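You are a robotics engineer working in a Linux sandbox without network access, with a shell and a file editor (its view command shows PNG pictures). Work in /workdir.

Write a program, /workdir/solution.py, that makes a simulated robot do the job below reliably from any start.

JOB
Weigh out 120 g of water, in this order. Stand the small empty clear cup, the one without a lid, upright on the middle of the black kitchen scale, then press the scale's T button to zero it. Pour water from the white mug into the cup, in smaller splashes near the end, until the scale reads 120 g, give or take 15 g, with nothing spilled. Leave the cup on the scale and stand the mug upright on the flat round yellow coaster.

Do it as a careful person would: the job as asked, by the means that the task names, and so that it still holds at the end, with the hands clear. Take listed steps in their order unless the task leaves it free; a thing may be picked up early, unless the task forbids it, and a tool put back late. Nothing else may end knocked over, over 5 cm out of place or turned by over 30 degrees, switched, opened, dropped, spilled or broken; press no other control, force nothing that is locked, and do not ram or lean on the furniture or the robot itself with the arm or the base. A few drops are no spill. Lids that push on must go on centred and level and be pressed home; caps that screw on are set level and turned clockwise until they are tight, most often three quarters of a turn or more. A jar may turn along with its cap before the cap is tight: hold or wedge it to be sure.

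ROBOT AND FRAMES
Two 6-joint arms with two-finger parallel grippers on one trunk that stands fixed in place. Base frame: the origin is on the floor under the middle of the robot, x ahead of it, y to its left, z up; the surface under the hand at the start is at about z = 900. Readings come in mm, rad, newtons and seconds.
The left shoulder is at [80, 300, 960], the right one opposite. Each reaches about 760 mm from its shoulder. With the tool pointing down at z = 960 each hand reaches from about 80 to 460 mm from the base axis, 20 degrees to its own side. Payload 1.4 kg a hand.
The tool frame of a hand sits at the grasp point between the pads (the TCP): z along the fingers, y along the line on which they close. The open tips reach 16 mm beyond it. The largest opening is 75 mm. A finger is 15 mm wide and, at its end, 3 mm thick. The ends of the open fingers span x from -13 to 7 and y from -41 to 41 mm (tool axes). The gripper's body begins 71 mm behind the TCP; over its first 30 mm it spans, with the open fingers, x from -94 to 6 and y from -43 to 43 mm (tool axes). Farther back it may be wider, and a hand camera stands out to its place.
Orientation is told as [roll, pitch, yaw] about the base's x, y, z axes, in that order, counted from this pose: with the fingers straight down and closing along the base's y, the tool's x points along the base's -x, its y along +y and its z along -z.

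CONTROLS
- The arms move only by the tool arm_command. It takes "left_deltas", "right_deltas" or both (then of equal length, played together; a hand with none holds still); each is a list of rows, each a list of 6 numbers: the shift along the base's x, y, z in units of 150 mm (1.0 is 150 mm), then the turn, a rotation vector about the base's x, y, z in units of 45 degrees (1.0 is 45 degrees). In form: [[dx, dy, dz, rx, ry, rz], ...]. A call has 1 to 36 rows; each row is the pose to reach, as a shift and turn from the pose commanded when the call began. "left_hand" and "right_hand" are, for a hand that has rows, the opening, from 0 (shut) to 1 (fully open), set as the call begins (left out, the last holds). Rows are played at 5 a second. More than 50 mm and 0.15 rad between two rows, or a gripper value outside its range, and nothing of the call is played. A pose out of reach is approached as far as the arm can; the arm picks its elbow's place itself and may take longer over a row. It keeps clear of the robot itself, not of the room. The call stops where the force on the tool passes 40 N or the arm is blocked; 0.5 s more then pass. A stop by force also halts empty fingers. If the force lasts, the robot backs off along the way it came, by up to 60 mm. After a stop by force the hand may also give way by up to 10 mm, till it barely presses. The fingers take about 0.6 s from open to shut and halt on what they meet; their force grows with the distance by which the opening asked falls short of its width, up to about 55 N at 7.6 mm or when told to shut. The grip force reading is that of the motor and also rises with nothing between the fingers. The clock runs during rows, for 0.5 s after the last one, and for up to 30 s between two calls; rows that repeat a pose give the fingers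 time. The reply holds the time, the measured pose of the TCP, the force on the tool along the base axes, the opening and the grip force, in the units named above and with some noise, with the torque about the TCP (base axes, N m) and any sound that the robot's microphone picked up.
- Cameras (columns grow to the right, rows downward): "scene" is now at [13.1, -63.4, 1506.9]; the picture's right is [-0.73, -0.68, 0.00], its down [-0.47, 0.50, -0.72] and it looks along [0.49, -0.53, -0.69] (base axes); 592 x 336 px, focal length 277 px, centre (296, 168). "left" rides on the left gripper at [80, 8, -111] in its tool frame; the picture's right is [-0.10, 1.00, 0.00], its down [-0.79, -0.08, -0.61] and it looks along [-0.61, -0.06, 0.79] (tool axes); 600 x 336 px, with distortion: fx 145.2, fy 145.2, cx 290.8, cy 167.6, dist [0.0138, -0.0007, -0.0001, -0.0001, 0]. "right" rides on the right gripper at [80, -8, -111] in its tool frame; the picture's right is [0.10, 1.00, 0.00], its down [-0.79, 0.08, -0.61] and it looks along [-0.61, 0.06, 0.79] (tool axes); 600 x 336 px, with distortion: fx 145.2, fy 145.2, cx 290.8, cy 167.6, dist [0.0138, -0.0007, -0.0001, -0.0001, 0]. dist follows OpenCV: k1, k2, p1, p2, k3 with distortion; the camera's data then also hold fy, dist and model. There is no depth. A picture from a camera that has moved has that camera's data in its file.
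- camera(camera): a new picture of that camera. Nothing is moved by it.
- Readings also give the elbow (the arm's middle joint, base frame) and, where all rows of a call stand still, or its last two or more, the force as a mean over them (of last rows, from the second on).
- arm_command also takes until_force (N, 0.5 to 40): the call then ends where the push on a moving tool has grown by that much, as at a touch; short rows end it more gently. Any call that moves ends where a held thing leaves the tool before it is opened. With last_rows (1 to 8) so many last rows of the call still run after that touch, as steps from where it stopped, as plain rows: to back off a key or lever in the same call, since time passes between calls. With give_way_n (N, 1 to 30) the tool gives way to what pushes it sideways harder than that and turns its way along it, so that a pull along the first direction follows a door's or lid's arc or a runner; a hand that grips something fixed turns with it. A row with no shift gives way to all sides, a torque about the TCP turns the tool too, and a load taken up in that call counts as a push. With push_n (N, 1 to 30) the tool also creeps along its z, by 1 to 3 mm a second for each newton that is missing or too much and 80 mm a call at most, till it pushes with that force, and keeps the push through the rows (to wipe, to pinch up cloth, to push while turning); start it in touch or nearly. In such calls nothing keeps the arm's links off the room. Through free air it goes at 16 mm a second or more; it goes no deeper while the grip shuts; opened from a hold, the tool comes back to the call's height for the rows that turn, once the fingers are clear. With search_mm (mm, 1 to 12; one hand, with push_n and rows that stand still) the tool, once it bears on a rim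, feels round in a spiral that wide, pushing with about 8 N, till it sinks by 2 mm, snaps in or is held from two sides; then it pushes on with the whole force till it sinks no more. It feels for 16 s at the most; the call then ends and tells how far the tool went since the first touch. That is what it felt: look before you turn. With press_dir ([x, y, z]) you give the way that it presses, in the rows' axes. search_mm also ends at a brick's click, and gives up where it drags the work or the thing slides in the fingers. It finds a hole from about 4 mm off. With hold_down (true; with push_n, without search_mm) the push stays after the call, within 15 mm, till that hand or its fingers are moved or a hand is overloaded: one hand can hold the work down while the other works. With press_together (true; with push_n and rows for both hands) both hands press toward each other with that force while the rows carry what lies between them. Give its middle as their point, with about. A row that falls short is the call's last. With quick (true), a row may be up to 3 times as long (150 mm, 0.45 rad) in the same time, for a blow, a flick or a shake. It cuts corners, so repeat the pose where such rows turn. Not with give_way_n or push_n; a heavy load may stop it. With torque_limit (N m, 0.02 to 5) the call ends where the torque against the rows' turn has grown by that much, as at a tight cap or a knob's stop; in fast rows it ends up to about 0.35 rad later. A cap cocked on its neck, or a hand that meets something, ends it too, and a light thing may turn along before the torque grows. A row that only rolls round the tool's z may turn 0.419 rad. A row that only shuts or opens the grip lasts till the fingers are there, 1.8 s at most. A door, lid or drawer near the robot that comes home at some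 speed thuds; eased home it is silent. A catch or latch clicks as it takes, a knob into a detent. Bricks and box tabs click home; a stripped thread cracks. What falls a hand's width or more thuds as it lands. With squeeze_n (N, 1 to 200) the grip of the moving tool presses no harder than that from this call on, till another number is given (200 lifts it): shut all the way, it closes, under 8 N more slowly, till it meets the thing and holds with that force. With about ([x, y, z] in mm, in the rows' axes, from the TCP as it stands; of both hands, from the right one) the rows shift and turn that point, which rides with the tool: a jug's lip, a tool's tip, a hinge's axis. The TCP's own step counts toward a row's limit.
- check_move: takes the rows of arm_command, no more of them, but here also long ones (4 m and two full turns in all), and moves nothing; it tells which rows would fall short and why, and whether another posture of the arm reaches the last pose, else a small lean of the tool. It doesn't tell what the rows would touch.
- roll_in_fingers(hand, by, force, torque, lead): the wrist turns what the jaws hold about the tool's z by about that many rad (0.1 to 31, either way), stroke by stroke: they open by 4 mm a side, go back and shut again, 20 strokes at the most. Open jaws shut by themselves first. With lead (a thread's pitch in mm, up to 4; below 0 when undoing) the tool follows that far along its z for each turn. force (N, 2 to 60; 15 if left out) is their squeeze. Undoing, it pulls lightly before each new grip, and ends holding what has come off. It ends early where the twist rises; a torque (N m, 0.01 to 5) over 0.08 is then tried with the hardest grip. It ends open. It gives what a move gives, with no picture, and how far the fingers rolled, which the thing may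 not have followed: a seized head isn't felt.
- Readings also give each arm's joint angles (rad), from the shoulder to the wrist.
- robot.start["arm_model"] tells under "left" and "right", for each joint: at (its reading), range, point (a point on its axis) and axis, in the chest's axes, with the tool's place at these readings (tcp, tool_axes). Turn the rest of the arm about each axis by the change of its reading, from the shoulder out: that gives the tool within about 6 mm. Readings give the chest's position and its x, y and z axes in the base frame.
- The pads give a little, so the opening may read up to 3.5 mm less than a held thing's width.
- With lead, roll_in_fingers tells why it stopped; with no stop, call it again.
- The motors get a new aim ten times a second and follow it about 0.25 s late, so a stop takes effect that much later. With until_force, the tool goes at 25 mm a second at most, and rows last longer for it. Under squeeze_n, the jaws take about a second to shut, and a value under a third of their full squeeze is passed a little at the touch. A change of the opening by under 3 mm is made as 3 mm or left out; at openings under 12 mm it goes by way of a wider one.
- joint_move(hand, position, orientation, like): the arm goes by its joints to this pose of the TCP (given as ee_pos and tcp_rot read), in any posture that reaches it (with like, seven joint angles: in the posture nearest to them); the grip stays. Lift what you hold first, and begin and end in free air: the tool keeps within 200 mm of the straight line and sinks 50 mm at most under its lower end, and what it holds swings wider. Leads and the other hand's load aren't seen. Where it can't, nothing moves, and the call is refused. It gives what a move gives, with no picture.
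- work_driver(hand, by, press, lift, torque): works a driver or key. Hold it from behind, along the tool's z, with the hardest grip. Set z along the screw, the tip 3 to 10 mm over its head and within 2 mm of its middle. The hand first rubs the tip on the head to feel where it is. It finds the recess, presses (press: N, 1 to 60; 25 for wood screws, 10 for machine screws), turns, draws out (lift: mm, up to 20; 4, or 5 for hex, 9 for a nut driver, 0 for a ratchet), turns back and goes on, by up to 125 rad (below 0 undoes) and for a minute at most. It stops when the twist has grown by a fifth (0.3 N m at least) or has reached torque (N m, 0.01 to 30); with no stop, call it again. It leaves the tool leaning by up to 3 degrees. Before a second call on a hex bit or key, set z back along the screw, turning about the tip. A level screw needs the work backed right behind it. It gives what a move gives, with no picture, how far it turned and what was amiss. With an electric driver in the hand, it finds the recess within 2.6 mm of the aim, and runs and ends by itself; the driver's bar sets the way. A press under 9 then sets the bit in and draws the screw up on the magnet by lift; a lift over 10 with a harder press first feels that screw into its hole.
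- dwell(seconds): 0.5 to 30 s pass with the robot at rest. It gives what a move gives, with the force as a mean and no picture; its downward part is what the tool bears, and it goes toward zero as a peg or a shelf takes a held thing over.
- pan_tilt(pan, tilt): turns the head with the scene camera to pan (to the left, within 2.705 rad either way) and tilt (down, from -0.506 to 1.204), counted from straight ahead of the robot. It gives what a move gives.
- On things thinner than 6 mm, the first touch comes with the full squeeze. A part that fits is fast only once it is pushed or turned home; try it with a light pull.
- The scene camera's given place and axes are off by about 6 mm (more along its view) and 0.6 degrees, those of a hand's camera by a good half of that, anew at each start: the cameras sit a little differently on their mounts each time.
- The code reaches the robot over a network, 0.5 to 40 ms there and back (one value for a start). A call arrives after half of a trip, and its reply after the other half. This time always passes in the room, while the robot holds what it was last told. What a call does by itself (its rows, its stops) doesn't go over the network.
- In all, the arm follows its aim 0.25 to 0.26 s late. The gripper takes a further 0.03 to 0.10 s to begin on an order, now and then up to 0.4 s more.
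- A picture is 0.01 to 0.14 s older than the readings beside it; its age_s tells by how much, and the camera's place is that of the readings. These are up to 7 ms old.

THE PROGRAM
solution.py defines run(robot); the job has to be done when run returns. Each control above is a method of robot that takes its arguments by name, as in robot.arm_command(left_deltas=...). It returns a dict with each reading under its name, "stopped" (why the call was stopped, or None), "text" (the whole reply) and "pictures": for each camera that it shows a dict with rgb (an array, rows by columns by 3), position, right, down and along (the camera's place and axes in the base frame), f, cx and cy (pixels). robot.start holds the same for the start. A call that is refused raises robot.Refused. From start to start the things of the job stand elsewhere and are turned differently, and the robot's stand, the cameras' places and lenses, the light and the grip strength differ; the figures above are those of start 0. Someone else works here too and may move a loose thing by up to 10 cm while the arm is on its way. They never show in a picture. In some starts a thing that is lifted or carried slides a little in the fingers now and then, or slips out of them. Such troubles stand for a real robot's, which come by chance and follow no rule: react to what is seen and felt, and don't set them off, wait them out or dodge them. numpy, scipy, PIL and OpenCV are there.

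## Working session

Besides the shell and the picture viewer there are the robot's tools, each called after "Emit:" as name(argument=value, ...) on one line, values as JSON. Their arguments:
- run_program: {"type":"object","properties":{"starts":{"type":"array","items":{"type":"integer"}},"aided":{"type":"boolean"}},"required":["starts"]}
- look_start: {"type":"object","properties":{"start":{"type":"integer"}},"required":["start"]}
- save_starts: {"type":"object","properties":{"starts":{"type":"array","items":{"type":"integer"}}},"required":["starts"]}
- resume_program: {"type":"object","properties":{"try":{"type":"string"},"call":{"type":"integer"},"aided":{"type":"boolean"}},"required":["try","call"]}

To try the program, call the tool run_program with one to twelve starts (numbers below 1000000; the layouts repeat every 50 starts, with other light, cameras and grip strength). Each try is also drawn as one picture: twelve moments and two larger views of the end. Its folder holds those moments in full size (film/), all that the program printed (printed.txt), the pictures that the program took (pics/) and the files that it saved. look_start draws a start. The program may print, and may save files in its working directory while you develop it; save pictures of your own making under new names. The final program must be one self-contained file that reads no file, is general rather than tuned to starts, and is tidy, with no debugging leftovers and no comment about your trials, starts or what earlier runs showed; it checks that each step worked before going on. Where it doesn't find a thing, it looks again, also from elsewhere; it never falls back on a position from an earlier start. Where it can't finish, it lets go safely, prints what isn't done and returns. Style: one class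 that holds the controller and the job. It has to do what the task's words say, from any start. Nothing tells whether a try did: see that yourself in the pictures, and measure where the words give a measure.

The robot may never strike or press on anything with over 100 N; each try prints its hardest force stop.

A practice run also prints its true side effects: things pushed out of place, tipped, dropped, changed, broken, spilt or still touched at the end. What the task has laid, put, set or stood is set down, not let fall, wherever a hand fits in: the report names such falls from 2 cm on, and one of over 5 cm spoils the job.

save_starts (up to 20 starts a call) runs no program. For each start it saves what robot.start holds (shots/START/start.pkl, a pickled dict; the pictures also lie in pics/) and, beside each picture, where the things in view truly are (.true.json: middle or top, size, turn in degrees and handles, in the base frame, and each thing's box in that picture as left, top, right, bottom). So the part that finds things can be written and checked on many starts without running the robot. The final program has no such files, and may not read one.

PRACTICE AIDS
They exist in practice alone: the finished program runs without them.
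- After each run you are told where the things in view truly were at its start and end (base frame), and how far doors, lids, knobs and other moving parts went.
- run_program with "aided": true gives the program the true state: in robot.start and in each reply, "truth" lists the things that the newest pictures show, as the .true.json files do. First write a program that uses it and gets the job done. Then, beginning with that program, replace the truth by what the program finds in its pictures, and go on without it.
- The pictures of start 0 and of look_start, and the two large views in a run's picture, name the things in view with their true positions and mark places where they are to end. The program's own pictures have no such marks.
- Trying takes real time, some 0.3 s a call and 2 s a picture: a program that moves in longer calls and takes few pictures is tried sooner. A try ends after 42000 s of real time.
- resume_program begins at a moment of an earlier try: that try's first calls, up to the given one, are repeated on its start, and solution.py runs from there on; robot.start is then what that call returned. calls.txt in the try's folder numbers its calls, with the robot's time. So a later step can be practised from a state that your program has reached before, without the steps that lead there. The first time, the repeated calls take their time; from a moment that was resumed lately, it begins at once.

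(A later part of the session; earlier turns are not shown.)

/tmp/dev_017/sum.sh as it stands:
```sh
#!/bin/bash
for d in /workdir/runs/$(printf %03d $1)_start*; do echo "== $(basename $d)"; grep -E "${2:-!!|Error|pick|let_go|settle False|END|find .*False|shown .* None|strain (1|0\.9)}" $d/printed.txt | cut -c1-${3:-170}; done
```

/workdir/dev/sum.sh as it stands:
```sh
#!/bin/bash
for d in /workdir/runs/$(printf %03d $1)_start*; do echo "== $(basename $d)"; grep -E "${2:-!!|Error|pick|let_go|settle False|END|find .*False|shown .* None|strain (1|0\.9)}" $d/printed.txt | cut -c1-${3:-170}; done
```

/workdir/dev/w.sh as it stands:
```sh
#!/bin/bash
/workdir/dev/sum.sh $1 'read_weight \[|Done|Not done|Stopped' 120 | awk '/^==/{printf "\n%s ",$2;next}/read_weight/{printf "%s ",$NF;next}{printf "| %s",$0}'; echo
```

```bash
cd /workdir; cp dev/p?.py bak/; dev/w.sh 24; dev/sum.sh 24 '!!|pick.*False|let_go|settle False' 150 | grep -v 'let_go cup'; grep -v '^$' runs/024_start142/printed.txt | cut -c1-200 | tail -75
```

```text
024_start142 0 | Stopped: cannot get the cup onto the scale.| Not done: pour 120 g, stand the mug on the coaster, leave 120 g on the scale.
024_start146 0 74 102 115 115 | Done: the scale shows 115 g.
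024_start147 0 83 105 115 115 | Done: the scale shows 115 g.
024_start151 0 73 102 114 121 121 | Done: the scale shows 121 g.
024_start153 0 80 104 116 116 | Done: the scale shows 116 g.
024_start156 0 72 103 114 122 122 | Done: the scale shows 122 g.
024_start159 0 91 111 120 120 | Done: the scale shows 120 g.
024_start161 0 88 109 119 119 | Done: the scale shows 119 g.
024_start163 0 0 0 80 102 112 121 121 | Done: the scale shows 121 g.
024_start166 0 78 102 115 115 | Done: the scale shows 115 g.
024_start167 0 82 103 114 122 122 | Done: the scale shows 122 g.
024_start172 0 72 98 111 121 121 | Done: the scale shows 121 g.
== 024_start142
124 153.7 let_go mug ([663.0, -163.0, 956.0], 1, [900.0, 1012.0]) [-5.8, -0.9, 1.0]
137 180.7 pick ['cup', 'right', 75.0, 67.0, 8] -> False gap 75.0 cup[2 3 0] mug[-1 -1  0] yaw+0
146 198.1 pick ['cup', 'right', 75.0, 67.0, 8] -> False gap 75.0 cup[2 3 0] mug[-1  0  0] yaw+0
154 214.3 pick ['cup', 'right', 75.0, 67.0, 8] -> False gap 75.0 cup[2 3 0] mug[-1  0  0] yaw+0
163 231.6 pick ['cup', 'right', 75.0, 67.0, 8] -> False gap 75.0 cup[2 3 0] mug[-1 -1  0] yaw+0
171 247.8 pick ['cup', 'right', 75.0, 67.0, 8] -> False gap 75.0 cup[2 3 0] mug[-1  0  0] yaw+0
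179 263.8 pick ['cup', 'right', 75.0, 67.0, 8] -> False gap 75.0 cup[2 3 0] mug[-1 -1  0] yaw+0
!!EXC Traceback (most recent call last):
== 024_start146
 20  32.0 pick ['cup', 'left', 75.0, 67.0, 8] -> False gap 75.0 cup[-67 -10   0] mug[-5 -1  0] yaw-1
179 205.2 let_go mug ([678.0, -91.0, 959.0], 1, [904.0, 1015.0]) [-7.0, -2.4, 0.4]
== 024_start147
 96 132.3 let_go mug ([448.0, -255.0, 956.0], 3, [897.0, 1014.0]) [-3.1, -3.8, -1.9]
113 155.8 pick ['mug', 'right', 50, 10.5, 200] -> False gap 50.3 cup[ 2 -1 -1] mug[ 0 -5  0] yaw+8
224 271.1 let_go mug ([641.0, -176.0, 959.0], 0, [904.0, 1015.0]) [-3.6, -1.7, 0.8]
== 024_start151
 98 127.9 let_go mug ([419.0, -139.0, 956.0], 1, [900.0, 1012.0]) [-1.7, 1.0, -1.5]
121 159.4 let_go mug ([409.0, -157.0, 957.0], 3, [899.0, 1016.0]) [-1.3, 0.1, -2.5]
248 287.9 let_go mug ([624.0, -152.0, 960.0], 1, [904.0, 1017.0]) [0.7, 0.8, 3.5]
== 024_start153
 96 123.8 let_go mug ([496.0, -89.0, 956.0], 2, [900.0, 1013.0]) [-7.1, -0.9, -2.9]
202 235.5 let_go mug ([649.0, -113.0, 960.0], 1, [904.0, 1016.0]) [-1.2, 0.9, 3.0]
== 024_start156
 19  31.3 pick ['cup', 'left', 75.0, 67.0, 8] -> False gap 75.0 cup[-97   8   0] mug[-1 -3  0] yaw-1
203 226.9 let_go mug ([633.0, -158.0, 960.0], 1, [904.0, 1016.0]) [-4.2, -1.1, 1.2]
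== 024_start159
 19  31.0 pick ['cup', 'left', 75.0, 67.0, 8] -> False gap 75.1 cup[-11 -83   0] mug[12 18  0] yaw+61
111 144.0 let_go mug ([514.0, -231.0, 956.0], 1, [899.0, 1013.0]) [0.2, -0.2, -0.2]
219 254.4 let_go mug ([519.0, -100.0, 960.0], 1, [904.0, 1016.0]) [0.8, 1.9, 2.0]
== 024_start161
101 130.7 let_go mug ([526.0, -227.0, 957.0], 3, [899.0, 1015.0]) [-4.1, -3.1, 0.0]
209 243.1 let_go mug ([567.0, -82.0, 960.0], 1, [904.0, 1017.0]) [-2.1, -0.4, 1.8]
== 024_start163
!!STOP 107 stopped in row 5 (right hand): the held thing left the tool; the commanded pose is now the measured one
107 129.3 !!short right [ 25.3  46.9 -27.8] [-3.6  6.7 14. ]
107 129.3 let_go mug ([496.0, -182.0, 973.0], 30, [892.0, 1054.0]) [0.0, 1.1, 0.3]
110 134.7 !!carry None
!!STOP 143 stopped in row 6 (right hand): the force on the tool passed its limit at 40 N (the readings are from after the stop); the commanded pose is
143 174.1 !!short right [-1.2 -0.3  2.8] [-0.5  0.9 -0. ]
163 189.8   settle False right 4 [ -5.3  -2.5 -11.8] [ 0.5 -1.2 -0. ]
164 190.9 let_go mug ([461.0, -194.0, 964.0], 12, [898.0, 1031.0]) [-1.7, -0.8, -5.2]
283 309.4 let_go mug ([638.0, -185.0, 962.0], 3, [904.0, 1020.0]) [-5.3, -1.9, 0.9]
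== 024_start166
 19  30.0 pick ['cup', 'left', 75.0, 67.0, 8] -> False gap 75.1 cup[-26  82   0] mug[ 2 -2  0] yaw+0
188 214.6 let_go mug ([637.0, -265.0, 961.0], 2, [904.0, 1018.0]) [-5.5, -0.2, -0.5]
== 024_start167
100 132.0 let_go mug ([488.0, -209.0, 957.0], 2, [900.0, 1014.0]) [-4.3, -3.2, -2.5]
224 256.1 let_go mug ([690.0, -321.0, 961.0], 2, [903.0, 1019.0]) [-5.9, 0.6, -1.2]
== 024_start172
 20  31.4 pick ['cup', 'left', 75.0, 67.0, 8] -> False gap 75.2 cup[14 76  0] mug[ 0 -4  0] yaw-1
200 222.3 let_go mug ([650.0, -230.0, 961.0], 2, [903.0, 1018.0]) [-0.6, 0.0, 3.6]
 62  81.8   look S sc+100/0 co+100/0 cu+90/0 |R o53:0/0.0 sc+64/1 co?0/0 mu-49/1 cu+56/0   E  cup[2 0 0] mug[-2  0  0] yaw+0
 73  97.4   shown right 0
 74  97.4   shown scene 0
 74  97.4  travel right [ 175. -505. 1070.] az -60 pitch 29 strain 0.00
 75 105.4 tare [] -> None 
 76 105.4 find ['cup'] -> True [699.2  13.8 918. ]
 76 105.4 survey ['scale', 'coaster', 'mug', 'cup'] -> None  sc+100/0 co+100/0 mu+72/0 ~ cu-11/6 cu+71/0 cup[0 4 0] mug[-2 -1  0] yaw+0
 78 105.4  travel right [ 537. -198. 1080.] az 9 pitch 74 strain 0.00
 82 112.4   look S sc+100/0 mu+77/0 cu+79/0 |R f48[-1.3  1.1 -0.3] o76:1/0.7 sc+83/0 co+67/0 mu+73/0 cu-39/0   E  cup[0 4 0] mug[-2  0  0] yaw-1
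 85 114.1   look S sc+100/0 mu+84/0 cu+73/0 |R f47[-1.3  1.1 -0.5] o81:1/0.2 sc+83/0 co+96/0 mu+79/0 cu+52/0   E  cup[0 4 0] mug[-3  0  0] yaw-1
 88 115.8   look S sc+100/0 co+84/0 mu+76/0 cu+73/0 |R f46[-1.3  1.3 -0.7] o76:0/0.1 sc+62/0 co+86/0 mu+89/0 cu+48/0   E  cup[1 4 0] mug[-3  0  0] yaw-1
 91 117.5   look S sc+100/0 co+100/0 mu+65/0 cu+77/0 |R f48[-1.3  1.4 -1. ] o68:1/0.1 sc-39/0 co+55/0 mu+87/0 cu+42/0   E  cup[1 3 0] mug[-3  0  0] yaw+0
 94 123.8 pick ['mug', 'right', 50, 10.5, 200] -> True gap 10.0 cup[1 3 0] mug[-4 -1  0] (-63 76 74) tilt 0.0/0 yaw+0
 95 123.8  travel left [ 624.  100. 1008.] az -15 pitch 50 strain 0.39
 98 131.3   look S sc+100/0 co+100/0 mu+65/0 cu+77/0 |L o79:4/1.1 sc+81/0 co?50/0 mu+74/0 cu+62/0   E  cup[1 3 0] mug[-2 -1  1] (-64 75 74) tilt 1.3/0 yaw+1
 99 131.3   shown left 0
101 133.5   shown left 0
101 133.5 read_weight ['left'] -> 0 
107 137.6   look R o67:4/0.7 sc-40/0 co+59/0 mu+74/0 cu-34/0 |S sc+100/0 mu+85/0 cu+77/0 |L o87:0/0.1 sc+90/0 co?43/0 mu+68/0 cu+64/0   E  cup[1 3 0] mug[-2  0  2] (-63 76 73) tilt 1.2/1 yaw+0
107 137.6  carry mug [ 691. -116. 1019.] az 25 pitch 73 strain 0.00
108 141.1    trail 11 [ 0.8  0.8 -4. ] [-0.1  0.5  0.5]
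112 141.1   look R o85:2/0.3 sc+74/0 co+78/0 mu+72/0 cu-35/0 |S sc+100/0 mu+90/0 cu+69/0 |L o86:0/0.0 sc+100/0 co-55/0 mu+74/0 cu+52/0   E  cup[1 2 0] mug[-2  0  2] (-63 76 73) tilt 0.6/1 yaw+0
113 142.9  carry mug [ 619. -186.  999.] az 8 pitch 73 strain 0.00
114 145.6    trail 11 [-1.  -0.6  5. ] [ 0.2 -0.5 -0.1]
118 145.6   look R o65:2/0.2 sc-36/0 co+55/0 mu+86/0 cu+44/1 |S sc+100/0 mu+95/0 cu+69/0 |L o82:0/0.0 sc+79/0 co?45/0 mu+62/0 cu+64/0   E  cup[ 2  2 -1] mug[-2  0  2] (-63 76 73) tilt 0.8/2 yaw+0
122 150.8   settle True right 3 [ 0.5  0.2 -2.6] [-0.1  0.5  0. ]
124 153.7 let_go mug ([663.0, -163.0, 956.0], 1, [900.0, 1012.0]) [-5.8, -0.9, 1.0]
127 158.9 set_down ['mug'] -> True 
127 158.9  travel left [ 180.  502. 1070.] az 59 pitch 29 strain 0.00
128 164.7  travel right [ 175. -505. 1070.] az -60 pitch 29 strain 0.00
130 169.7 survey ['scale', 'coaster', 'mug', 'cup'] -> None  sc+100/0 co+100/0 mu+77/0 cu+71/0 cup[ 1  2 -1] mug[-1  0  0] yaw+0
131 169.7  travel right [ 614.  -28. 1100.] az 26 pitch 66 strain 0.61
136 179.2   look S sc+100/0 cu+85/0 |R f43[-1.2  1.4 -1. ] sc+96/0 mu+100/0 cu+50/1   E  cup[2 3 0] mug[-1 -1  0] yaw+0
137 180.7 pick ['cup', 'right', 75.0, 67.0, 8] -> False gap 75.0 cup[2 3 0] mug[-1 -1  0] yaw+0
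137 180.7  travel right [ 175. -505. 1070.] az -60 pitch 29 strain 0.00
139 187.1 survey ['scale', 'cup'] -> None  sc+100/0 co+100/0 mu+76/0 cu+71/0 cup[1 3 0] mug[-1  0  0] yaw+0
140 187.1  travel right [ 615.  -28. 1100.] az 26 pitch 65 strain 0.61
145 196.5   look S sc+100/0 cu+80/0 |R f44[-1.2  1.5 -1.2] sc+96/0 mu+100/0 cu+50/0   E  cup[2 3 0] mug[-1  0  0] yaw+0
146 198.1 pick ['cup', 'right', 75.0, 67.0, 8] -> False gap 75.0 cup[2 3 0] mug[-1  0  0] yaw+0
146 198.1  travel right [ 175. -505. 1070.] az -60 pitch 29 strain 0.00
148 204.5 survey ['scale', 'cup'] -> None  sc+100/0 co+100/0 mu+79/0 cu+73/0 cup[1 3 0] mug[-1  0  0] yaw+0
149 204.5  travel right [ 614.  -28. 1100.] az 26 pitch 65 strain 0.61
153 212.7   look S sc+100/0 cu+85/0 |R f47[-1.2  1.5 -1.3] sc+96/0 mu+100/0 cu+47/1   E  cup[2 3 0] mug[-1  0  0] yaw+0
154 214.3 pick ['cup', 'right', 75.0, 67.0, 8] -> False gap 75.0 cup[2 3 0] mug[-1  0  0] yaw+0
154 214.3  travel right [ 175. -505. 1070.] az -60 pitch 29 strain 0.00
156 220.7 survey ['scale', 'cup'] -> None  sc+100/0 co+100/0 mu+77/0 cu+75/0 cup[1 3 0] mug[-1  0  0] yaw+0
157 220.7  travel right [ 615.  -28. 1100.] az 26 pitch 65 strain 0.62
162 230.0   look S sc+100/0 cu+82/0 |R f44[-1.2  1.5 -1.3] sc+96/0 mu+100/0 cu+47/0   E  cup[2 3 0] mug[-1 -1  0] yaw+0
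163 231.6 pick ['cup', 'right', 75.0, 67.0, 8] -> False gap 75.0 cup[2 3 0] mug[-1 -1  0] yaw+0
163 231.6  travel right [ 175. -505. 1070.] az -60 pitch 29 strain 0.00
165 238.0 survey ['scale', 'cup'] -> None  sc+100/0 co+100/0 mu+77/0 cu+73/0 cup[1 3 0] mug[-1  0  0] yaw+0
166 238.0  travel right [ 615.  -28. 1100.] az 26 pitch 65 strain 0.62
170 246.2   look S sc+100/0 cu+85/0 |R f46[-1.2  1.6 -1.4] sc+96/0 mu+100/0 cu+47/0   E  cup[2 3 0] mug[-1  0  0] yaw+0
171 247.8 pick ['cup', 'right', 75.0, 67.0, 8] -> False gap 75.0 cup[2 3 0] mug[-1  0  0] yaw+0
171 247.8  travel right [ 175. -505. 1070.] az -60 pitch 29 strain 0.00
173 254.2 survey ['scale', 'cup'] -> None  sc+100/0 co+100/0 mu+77/0 cu+75/0 cup[1 3 0] mug[-1  0  0] yaw+0
174 254.2  travel right [ 614.  -28. 1100.] az 26 pitch 66 strain 0.61
178 262.2   look S sc+100/0 cu+85/0 |R f44[-1.2  1.6 -1.5] sc+96/0 mu+100/0 cu+52/1   E  cup[2 3 0] mug[-1 -1  0] yaw+0
179 263.8 pick ['cup', 'right', 75.0, 67.0, 8] -> False gap 75.0 cup[2 3 0] mug[-1 -1  0] yaw+0
179 263.8  travel right [ 175. -505. 1070.] az -60 pitch 29 strain 0.00
181 270.2 survey ['scale', 'cup'] -> None  sc+100/0 co+100/0 mu+79/0 cu+71/0 cup[1 3 0] mug[-1  0  0] yaw+0
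!!EXC Traceback (most recent call last):
  File "solution.py", line 1576, in g
    try: step()
         ~~~~^^
  File "solution.py", line 1385, in pour
    self.stand_cup()
    ~~~~~~~~~~~~~~^^
  File "solution.py", line 1203, in stand_cup
    raise RuntimeError("cannot get the cup onto the scale")
RuntimeError: cannot get the cup onto the scale
Stopped: cannot get the cup onto the scale.
Not done: pour 120 g, stand the mug on the coaster, leave 120 g on the scale.
181 270.2 END
cpu 25 {'left': array([-1.1,  3. , -3.5,  1.8, -0.2,  3.1]), 'right': array([-1.5,  0.3,  0.1,  3.1,  1.5,  4.6])}
```

```bash
cd /workdir; grep -v '^$' runs/024_start142/printed.txt | cut -c1-200 | head -48 | tail -41; echo; grep -v '^$' runs/024_start163/printed.txt | cut -c1-220 | awk '$1+0>=85 && $1+0<=170'
```

```text
 10  21.0 survey ['scale', 'coaster', 'mug', 'cup'] -> None  sc+100/0 co+100/0 mu+66/0 cu+96/0 cup[-1  3  0] mug[-1 -1  0] yaw-1
 11  21.0  travel left [ 538.  193. 1082.] az -12 pitch 59 strain 0.00
 15  28.8   look S sc+100/0 co+100/0 mu+66/0 cu+97/0 |L f56[ 1.4 -0.9 -0.5] o71:13/3.5 sc+85/0 co+85/0 mu-48/0 cu+71/0   E  cup[-1  3  0] mug[-1 -2  0] yaw-1
 19  31.9   look S sc+100/0 co+100/0 mu+66/0 cu+97/0 |L f55[ 1.5 -0.8  0.4] o75:2/0.1 sc+83/0 co+77/0 mu-39/0 cu+84/0   E  cup[-1  3  0] mug[-1 -2  0] yaw+0
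 22  33.7   look S sc+100/0 co+100/0 mu+69/0 cu+100/0 |L f57[ 1.6 -0.8  0.4] o74:1/0.1 sc+83/0 co+92/0 mu-48/0 cu+73/0   E  cup[-2  2  0] mug[ 0 -2  0] yaw+0
 25  35.4   look S sc+100/0 co+100/0 mu+66/0 cu+100/0 |L f56[ 1.7 -0.8  0.4] o70:1/0.1 sc+83/0 co+93/0 mu-41/0 cu+90/0   E  cup[-2  2  0] mug[ 0 -2  0] yaw+0
 28  41.8 pick ['cup', 'left', 75.0, 67.0, 8] -> True gap 71.0 cup[-5 -1  0] (-6 72 59) tilt 0.0/0 mug[ 0 -2  0] yaw+0
 32  43.7   look L o68:1/0.2 sc+80/0 co+79/0 mu-45/0 cu+87/0 |S sc+100/0 co+100/0 mu+70/0 cu+85/0   E  cup[-4  1 -2] (-5 75 60) tilt 1.5/1 mug[ 0 -2  0] yaw+0
 32  43.7  carry cup [ 710.   -7. 1018.] az -25 pitch 74 strain 1.10
 36  47.0   look L o65:5/0.6 sc+78/4 co-48/1 mu-46/0 cu+81/0 |S sc+100/0 co+100/0 mu+73/0 cu?31/0   E  cup[-5  0 -2] (-5 76 59) tilt 6.8/6 mug[ 0 -1  0] yaw+0
 40  50.5   look L o56:4/0.6 sc+72/0 co-52/2 mu-46/3 cu+52/0 |S sc+100/0 co+100/0 mu+73/0   E  cup[-9  1 -2] (-6 76 60) tilt 13.1/13 mug[ 0 -1  0] yaw+0
 46  58.5 let_go cup ([733.0, -1.0, 972.0], 14, [918.0, 1026.0]) [-7.3, 2.9, -1.3]
 49  63.5 set_down ['cup', 'scale'] -> True 
 49  63.5  travel left [ 180.  502. 1070.] az 59 pitch 29 strain 0.00
 51  69.9 survey ['scale', 'cup'] -> None  sc+100/0 co+100/0 mu+76/0 ~ cu+84/2 cup[1 1 0] mug[ 0 -1  0] yaw+0
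 51  69.9  travel right [ 613.  -88. 1044.] az 12 pitch 69 strain 0.00
 55  76.5   look S sc+100/0 cu+81/0 |R o63:22/5.6 sc+82/0 co+69/0 mu+55/1 cu+60/0   E  cup[2 0 0] mug[-1 -1  0] yaw+0
 55  76.5  travel right [618. -87. 984.] az 12 pitch 52 strain 0.22
 59  79.9   look S sc+100/0 cu+82/0 |R o67:1/0.2 sc+82/0 co?40/0 mu+63/0 cu+45/0   E  cup[2 0 0] mug[-2 -1  0] yaw+0
 62  81.8   look S sc+100/0 co+100/0 cu+90/0 |R o53:0/0.0 sc+64/1 co?0/0 mu-49/1 cu+56/0   E  cup[2 0 0] mug[-2  0  0] yaw+0
 73  97.4   shown right 0
 74  97.4   shown scene 0
 74  97.4  travel right [ 175. -505. 1070.] az -60 pitch 29 strain 0.00
 75 105.4 tare [] -> None 
 76 105.4 find ['cup'] -> True [699.2  13.8 918. ]
 76 105.4 survey ['scale', 'coaster', 'mug', 'cup'] -> None  sc+100/0 co+100/0 mu+72/0 ~ cu-11/6 cu+71/0 cup[0 4 0] mug[-2 -1  0] yaw+0
 78 105.4  travel right [ 537. -198. 1080.] az 9 pitch 74 strain 0.00
 82 112.4   look S sc+100/0 mu+77/0 cu+79/0 |R f48[-1.3  1.1 -0.3] o76:1/0.7 sc+83/0 co+67/0 mu+73/0 cu-39/0   E  cup[0 4 0] mug[-2  0  0] yaw-1
 85 114.1   look S sc+100/0 mu+84/0 cu+73/0 |R f47[-1.3  1.1 -0.5] o81:1/0.2 sc+83/0 co+96/0 mu+79/0 cu+52/0   E  cup[0 4 0] mug[-3  0  0] yaw-1
 88 115.8   look S sc+100/0 co+84/0 mu+76/0 cu+73/0 |R f46[-1.3  1.3 -0.7] o76:0/0.1 sc+62/0 co+86/0 mu+89/0 cu+48/0   E  cup[1 4 0] mug[-3  0  0] yaw-1
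 91 117.5   look S sc+100/0 co+100/0 mu+65/0 cu+77/0 |R f48[-1.3  1.4 -1. ] o68:1/0.1 sc-39/0 co+55/0 mu+87/0 cu+42/0   E  cup[1 3 0] mug[-3  0  0] yaw+0
 94 123.8 pick ['mug', 'right', 50, 10.5, 200] -> True gap 10.0 cup[1 3 0] mug[-4 -1  0] (-63 76 74) tilt 0.0/0 yaw+0
 95 123.8  travel left [ 624.  100. 1008.] az -15 pitch 50 strain 0.39
 98 131.3   look S sc+100/0 co+100/0 mu+65/0 cu+77/0 |L o79:4/1.1 sc+81/0 co?50/0 mu+74/0 cu+62/0   E  cup[1 3 0] mug[-2 -1  1] (-64 75 74) tilt 1.3/0 yaw+1
 99 131.3   shown left 0
101 133.5   shown left 0
101 133.5 read_weight ['left'] -> 0 
107 137.6   look R o67:4/0.7 sc-40/0 co+59/0 mu+74/0 cu-34/0 |S sc+100/0 mu+85/0 cu+77/0 |L o87:0/0.1 sc+90/0 co?43/0 mu+68/0 cu+64/0   E  cup[1 3 0] mug[-2  0  2] (-63 76 73) tilt 1.2/1 yaw+0
107 137.6  carry mug [ 691. -116. 1019.] az 25 pitch 73 strain 0.00
108 141.1    trail 11 [ 0.8  0.8 -4. ] [-0.1  0.5  0.5]
112 141.1   look R o85:2/0.3 sc+74/0 co+78/0 mu+72/0 cu-35/0 |S sc+100/0 mu+90/0 cu+69/0 |L o86:0/0.0 sc+100/0 co-55/0 mu+74/0 cu+52/0   E  cup[1 2 0] mug[-2  0  2] (-63 76 73) tilt 0.6/1 yaw+0

 86 105.5   look S sc+100/0 co+100/0 mu+54/0 cu+73/0 |R f60[0.1 1.8 2. ] o71:0/0.0 sc+76/0 mu+86/0 cu+51/0   E  cup[ 0  1 -1] mug[ 4 -4  0] yaw+0
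 89 107.3   look S sc+100/0 co+100/0 mu+51/0 cu+79/0 |R f60[0.1 1.6 2.1] o68:0/0.0 sc+61/0 mu+88/0 cu+56/0   E  cup[ 0  1 -1] mug[ 4 -4  0] yaw+0
 93 114.5 pick ['mug', 'right', 50, 10.5, 200] -> True gap 9.2 cup[ 0  1 -1] mug[ 3 -6  0] (-63 62 59) tilt 0.0/1 yaw+1
 94 114.5  travel left [ 417.  186. 1030.] az 11 pitch 41 strain 0.00
 97 120.5   look S sc+100/0 co+100/0 mu+51/0 cu+79/0 |L o88:2/0.5 sc+100/0 co+59/0 cu+47/0   E  cup[ 0  1 -1] mug[ 3 -6  0] (-63 62 59) tilt 0.1/1 yaw+2
 98 120.5   shown left 0
100 122.8   shown left 0
100 122.8 read_weight ['left'] -> 0 
106 126.8   look R sc+66/0 co+72/0 mu+83/0 cu+53/0 |S sc+100/0 co+100/0 mu-44/0 cu+83/0 |L o87:0/0.0 sc+100/0 co+57/0 cu-35/0   E  cup[ 1  1 -1] mug[ 2 -7  0] (-61 64 59) tilt 1.2/1 yaw+0
106 126.8  carry mug [ 578.  -30. 1007.] az 39 pitch 59 strain 0.00
107 129.3    trail 12 [ 25.3  46.9 -27.8] [-3.6  6.7 14. ]
107 129.3 !!short right [ 25.3  46.9 -27.8] [-3.6  6.7 14. ]
107 129.3 let_go mug ([496.0, -182.0, 973.0], 30, [892.0, 1054.0]) [0.0, 1.1, 0.3]
110 134.7 !!carry None
110 134.7  travel left [ 174.  505. 1070.] az 60 pitch 29 strain 0.00
111 139.1  travel right [ 180. -502. 1070.] az -59 pitch 29 strain 0.00
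113 143.5 find ['coaster'] -> False False
113 143.5 find ['mug'] -> True [ 484.9 -188.2  900. ]
116 146.8 survey ['scale', 'coaster', 'mug', 'cup'] -> None  sc+100/0 co+100/0 mu+58/0 cu+94/0 cup[ 1  1 -1] mug[ 2 -4  0] yaw+0
117 146.8 survey ['scale', 'coaster', 'mug', 'cup'] -> None  sc+100/0 co+100/0 mu+60/0 cu+83/0 cup[ 1  1 -1] mug[ 2 -4  0] yaw+0
118 146.8  travel right [ 338. -202. 1068.] az 5 pitch 59 strain 0.00
122 151.9   look S sc+100/0 co+100/0 mu+61/0 cu+81/0 |R f59[0.1 1.4 2.8] o73:2/0.3 sc+85/0 mu+98/0 cu+49/0   E  cup[ 1  1 -1] mug[ 2 -4  0] yaw+0
125 153.6   look S sc+100/0 co+100/0 mu+61/0 cu+90/0 |R f56[0.  1.4 2.7] o67:1/0.1 sc+87/0 mu+77/0 cu+54/0   E  cup[ 1  1 -1] mug[ 3 -4  0] yaw+1
128 155.2   look S sc+100/0 co+100/0 mu+60/0 cu+88/0 |R f59[-0.   1.4  2.7] o64:0/0.0 sc+70/0 mu+86/0 cu+50/0   E  cup[ 1  1 -1] mug[ 3 -4  0] yaw+1
131 156.8   look S sc+100/0 co+100/0 mu+61/0 cu+84/0 |R f60[-0.   1.3  2.7] o59:0/0.0 sc-58/0 mu+85/0 cu+52/0   E  cup[ 1  1 -1] mug[ 3 -4  0] yaw+1
134 162.8 pick ['mug', 'right', 50, 10.5, 200] -> True gap 9.0 cup[ 1  1 -1] mug[ 3 -5  0] (-63 61 59) tilt 0.0/0 yaw+1
135 162.8  travel left [ 424.  196. 1039.] az 0 pitch 25 strain 0.00
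138 168.6   look S sc+100/0 co+100/0 mu+61/0 cu+84/0 |L o91:2/0.3 sc+100/0 co+60/0 cu+54/0   E  cup[ 1  1 -1] mug[ 2 -5  0] (-63 61 59) tilt 0.1/0 yaw+1
139 168.6   shown left 0
141 170.5   shown left 0
141 170.5 read_weight ['left'] -> 0 
143 174.1 !!short right [-1.2 -0.3  2.8] [-0.5  0.9 -0. ]
147 174.1   look R o82:1/0.2 sc+69/0 mu+87/9 cu+53/0 |S sc+100/0 co+100/0 mu+66/0 cu+92/0 |L o90:0/0.0 sc+100/0 co+77/0 cu+58/0   E  cup[ 0  1 -1] mug[ 1 -5  0] (-59 100 59) tilt 2.0/0 yaw+1
147 174.1  carry mug [ 427. -196. 1022.] az 7 pitch 59 strain 0.00
152 176.0   look R o85:0/0.1 sc+75/0 mu+96/0 cu+53/0 |S sc+100/0 co+100/0 mu+77/0 cu+88/0 |L o90:0/0.0 sc+100/0 co+66/0 cu+56/0   E  cup[ 0  1 -1] mug[ 2 -4 -1] (-58 102 57) tilt 1.6/5 yaw+0
163 189.8   settle False right 4 [ -5.3  -2.5 -11.8] [ 0.5 -1.2 -0. ]
164 190.9 let_go mug ([461.0, -194.0, 964.0], 12, [898.0, 1031.0]) [-1.7, -0.8, -5.2]
167 196.3 set_down ['mug'] -> True 
167 196.3  travel left [ 174.  505. 1070.] az 60 pitch 29 strain 0.00
168 200.5  travel right [ 180. -502. 1070.] az -59 pitch 29 strain 0.00
```

View /workdir/runs/024_start142/film.png

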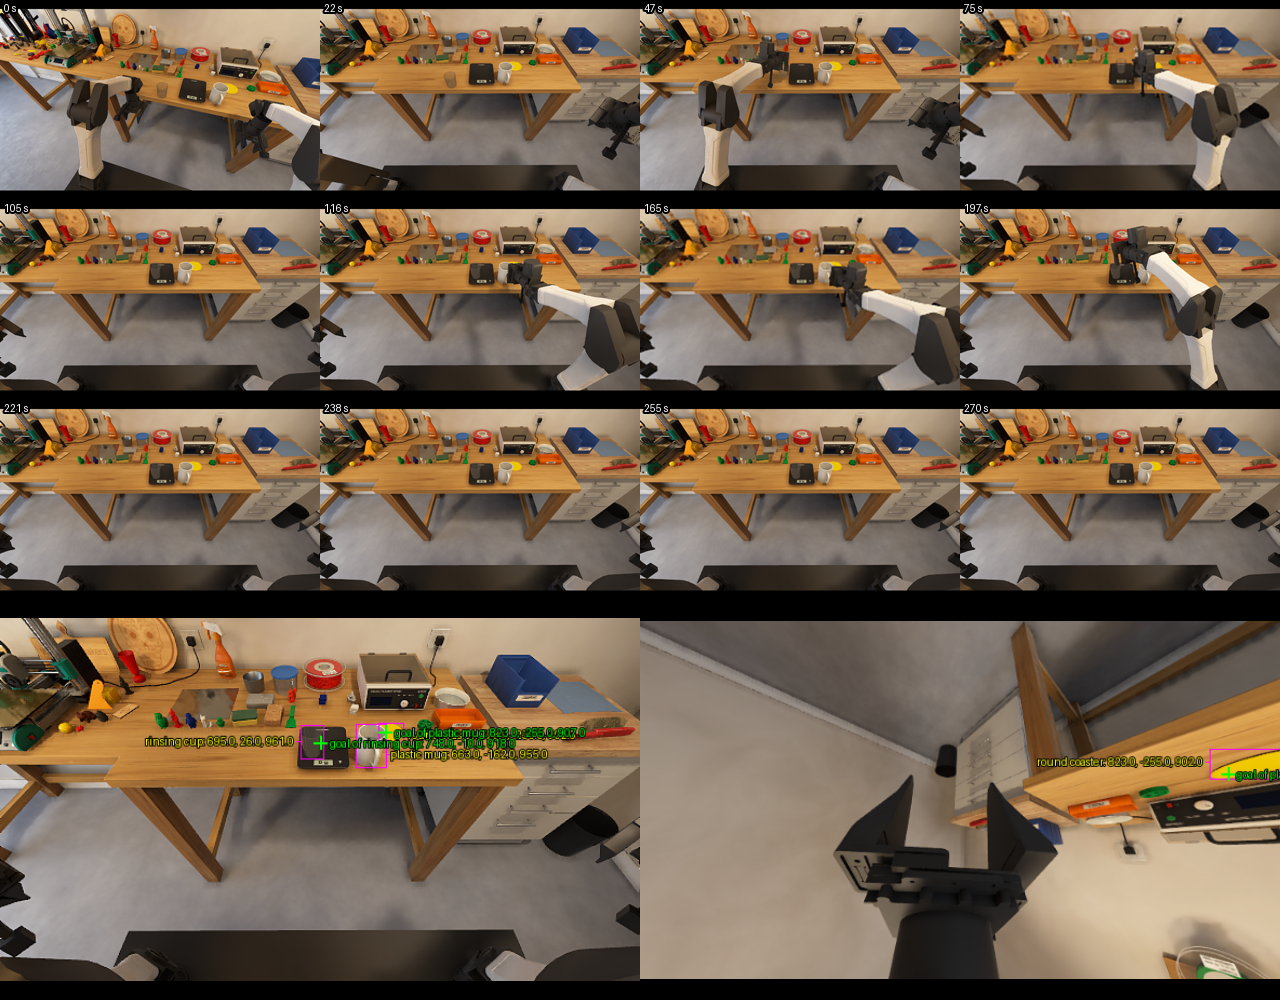

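```bash
cd /workdir; cat dev/mv2.py; ./py dev/mv2.py runs/024_start142 right 52 76; ./py dev/mv2.py runs/024_start163 right 90 108;  ./py dev/mv2.py runs/024_start163 right 132 166; ls runs/024_start142/pics | tr '\n' ' ' | cut -c1-600
```

```text
import pickle,sys,numpy as np
np.set_printoptions(precision=1,suppress=True,linewidth=220)
M=pickle.load(open(f'/workdir/runs/{sys.argv[1]}/moves.pkl','rb')); h=sys.argv[2]; a,b=map(int,sys.argv[3:5]); prev=M[0]
for n,kw,r,held in M[1:]:
    if a<=n<=b and h+'_deltas' in kw:
        d=np.array(kw[h+'_deltas'])
        print(n,len(d),'cmd',d[-1,:3]*150,d[-1,3:]*45,'got',np.subtract(r[h+'_ee_pos'],prev[h+'_ee_pos']),'z',r[h+'_ee_pos'][2],'dq',(1000*np.subtract(r[h+'_joint angles'],prev[h+'_joint angles'])).round().astype(int),'F',r[h+'_ft_force'],r[h+'_moment'])
    prev=r
000_left.json 000_left.png 000_right.json 000_right.png 000_scene.json 000_scene.png 004_left.json 004_left.png 008_right.json 008_right.png 010_scene.json 010_scene.png 013_scene.json 013_scene.png 014_scene.json 014_scene.png 018_scene.json 018_scene.png 019_left.json 019_left.png 022_scene.json 022_scene.png 023_left.json 023_left.png 025_scene.json 025_scene.png 026_left.json 026_left.png 028_scene.json 028_scene.png 029_left.json 029_left.png 035_left.json 035_left.png 036_left.json 036_left.png 037_scene.json 037_scene.png 039_left.json 039_left.png 040_left.json 040_left.png 041_scene.jTraceback (most recent call last):
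  File "/workdir/dev/mv2.py", line 3, in <module>
    M=pickle.load(open(f'/workdir/runs/{sys.argv[1]}/moves.pkl','rb')); h=sys.argv[2]; a,b=map(int,sys.argv[3:5]); prev=M[0]
                  ~~~~^^^^^^^^^^^^^^^^^^^^^^^^^^^^^^^^^^^^^^^^^^^^^^^
FileNotFoundError: [Errno 2] No such file or directory: '/workdir/runs/runs/024_start142/moves.pkl'
Traceback (most recent call last):
  File "/workdir/dev/mv2.py", line 3, in <module>
    M=pickle.load(open(f'/workdir/runs/{sys.argv[1]}/moves.pkl','rb')); h=sys.argv[2]; a,b=map(int,sys.argv[3:5]); prev=M[0]
                  ~~~~^^^^^^^^^^^^^^^^^^^^^^^^^^^^^^^^^^^^^^^^^^^^^^^
FileNotFoundError: [Errno 2] No such file or directory: '/workdir/runs/runs/024_start163/moves.pkl'
Traceback (most recent call last):
  File "/workdir/dev/mv2.py", line 3, in <module>
    M=pickle.load(open(f'/workdir/runs/{sys.argv[1]}/moves.pkl','rb')); h=sys.argv[2]; a,b=map(int,sys.argv[3:5]); prev=M[0]
                  ~~~~^^^^^^^^^^^^^^^^^^^^^^^^^^^^^^^^^^^^^^^^^^^^^^^
FileNotFoundError: [Errno 2] No such file or directory: '/workdir/runs/runs/024_start163/moves.pkl'
```

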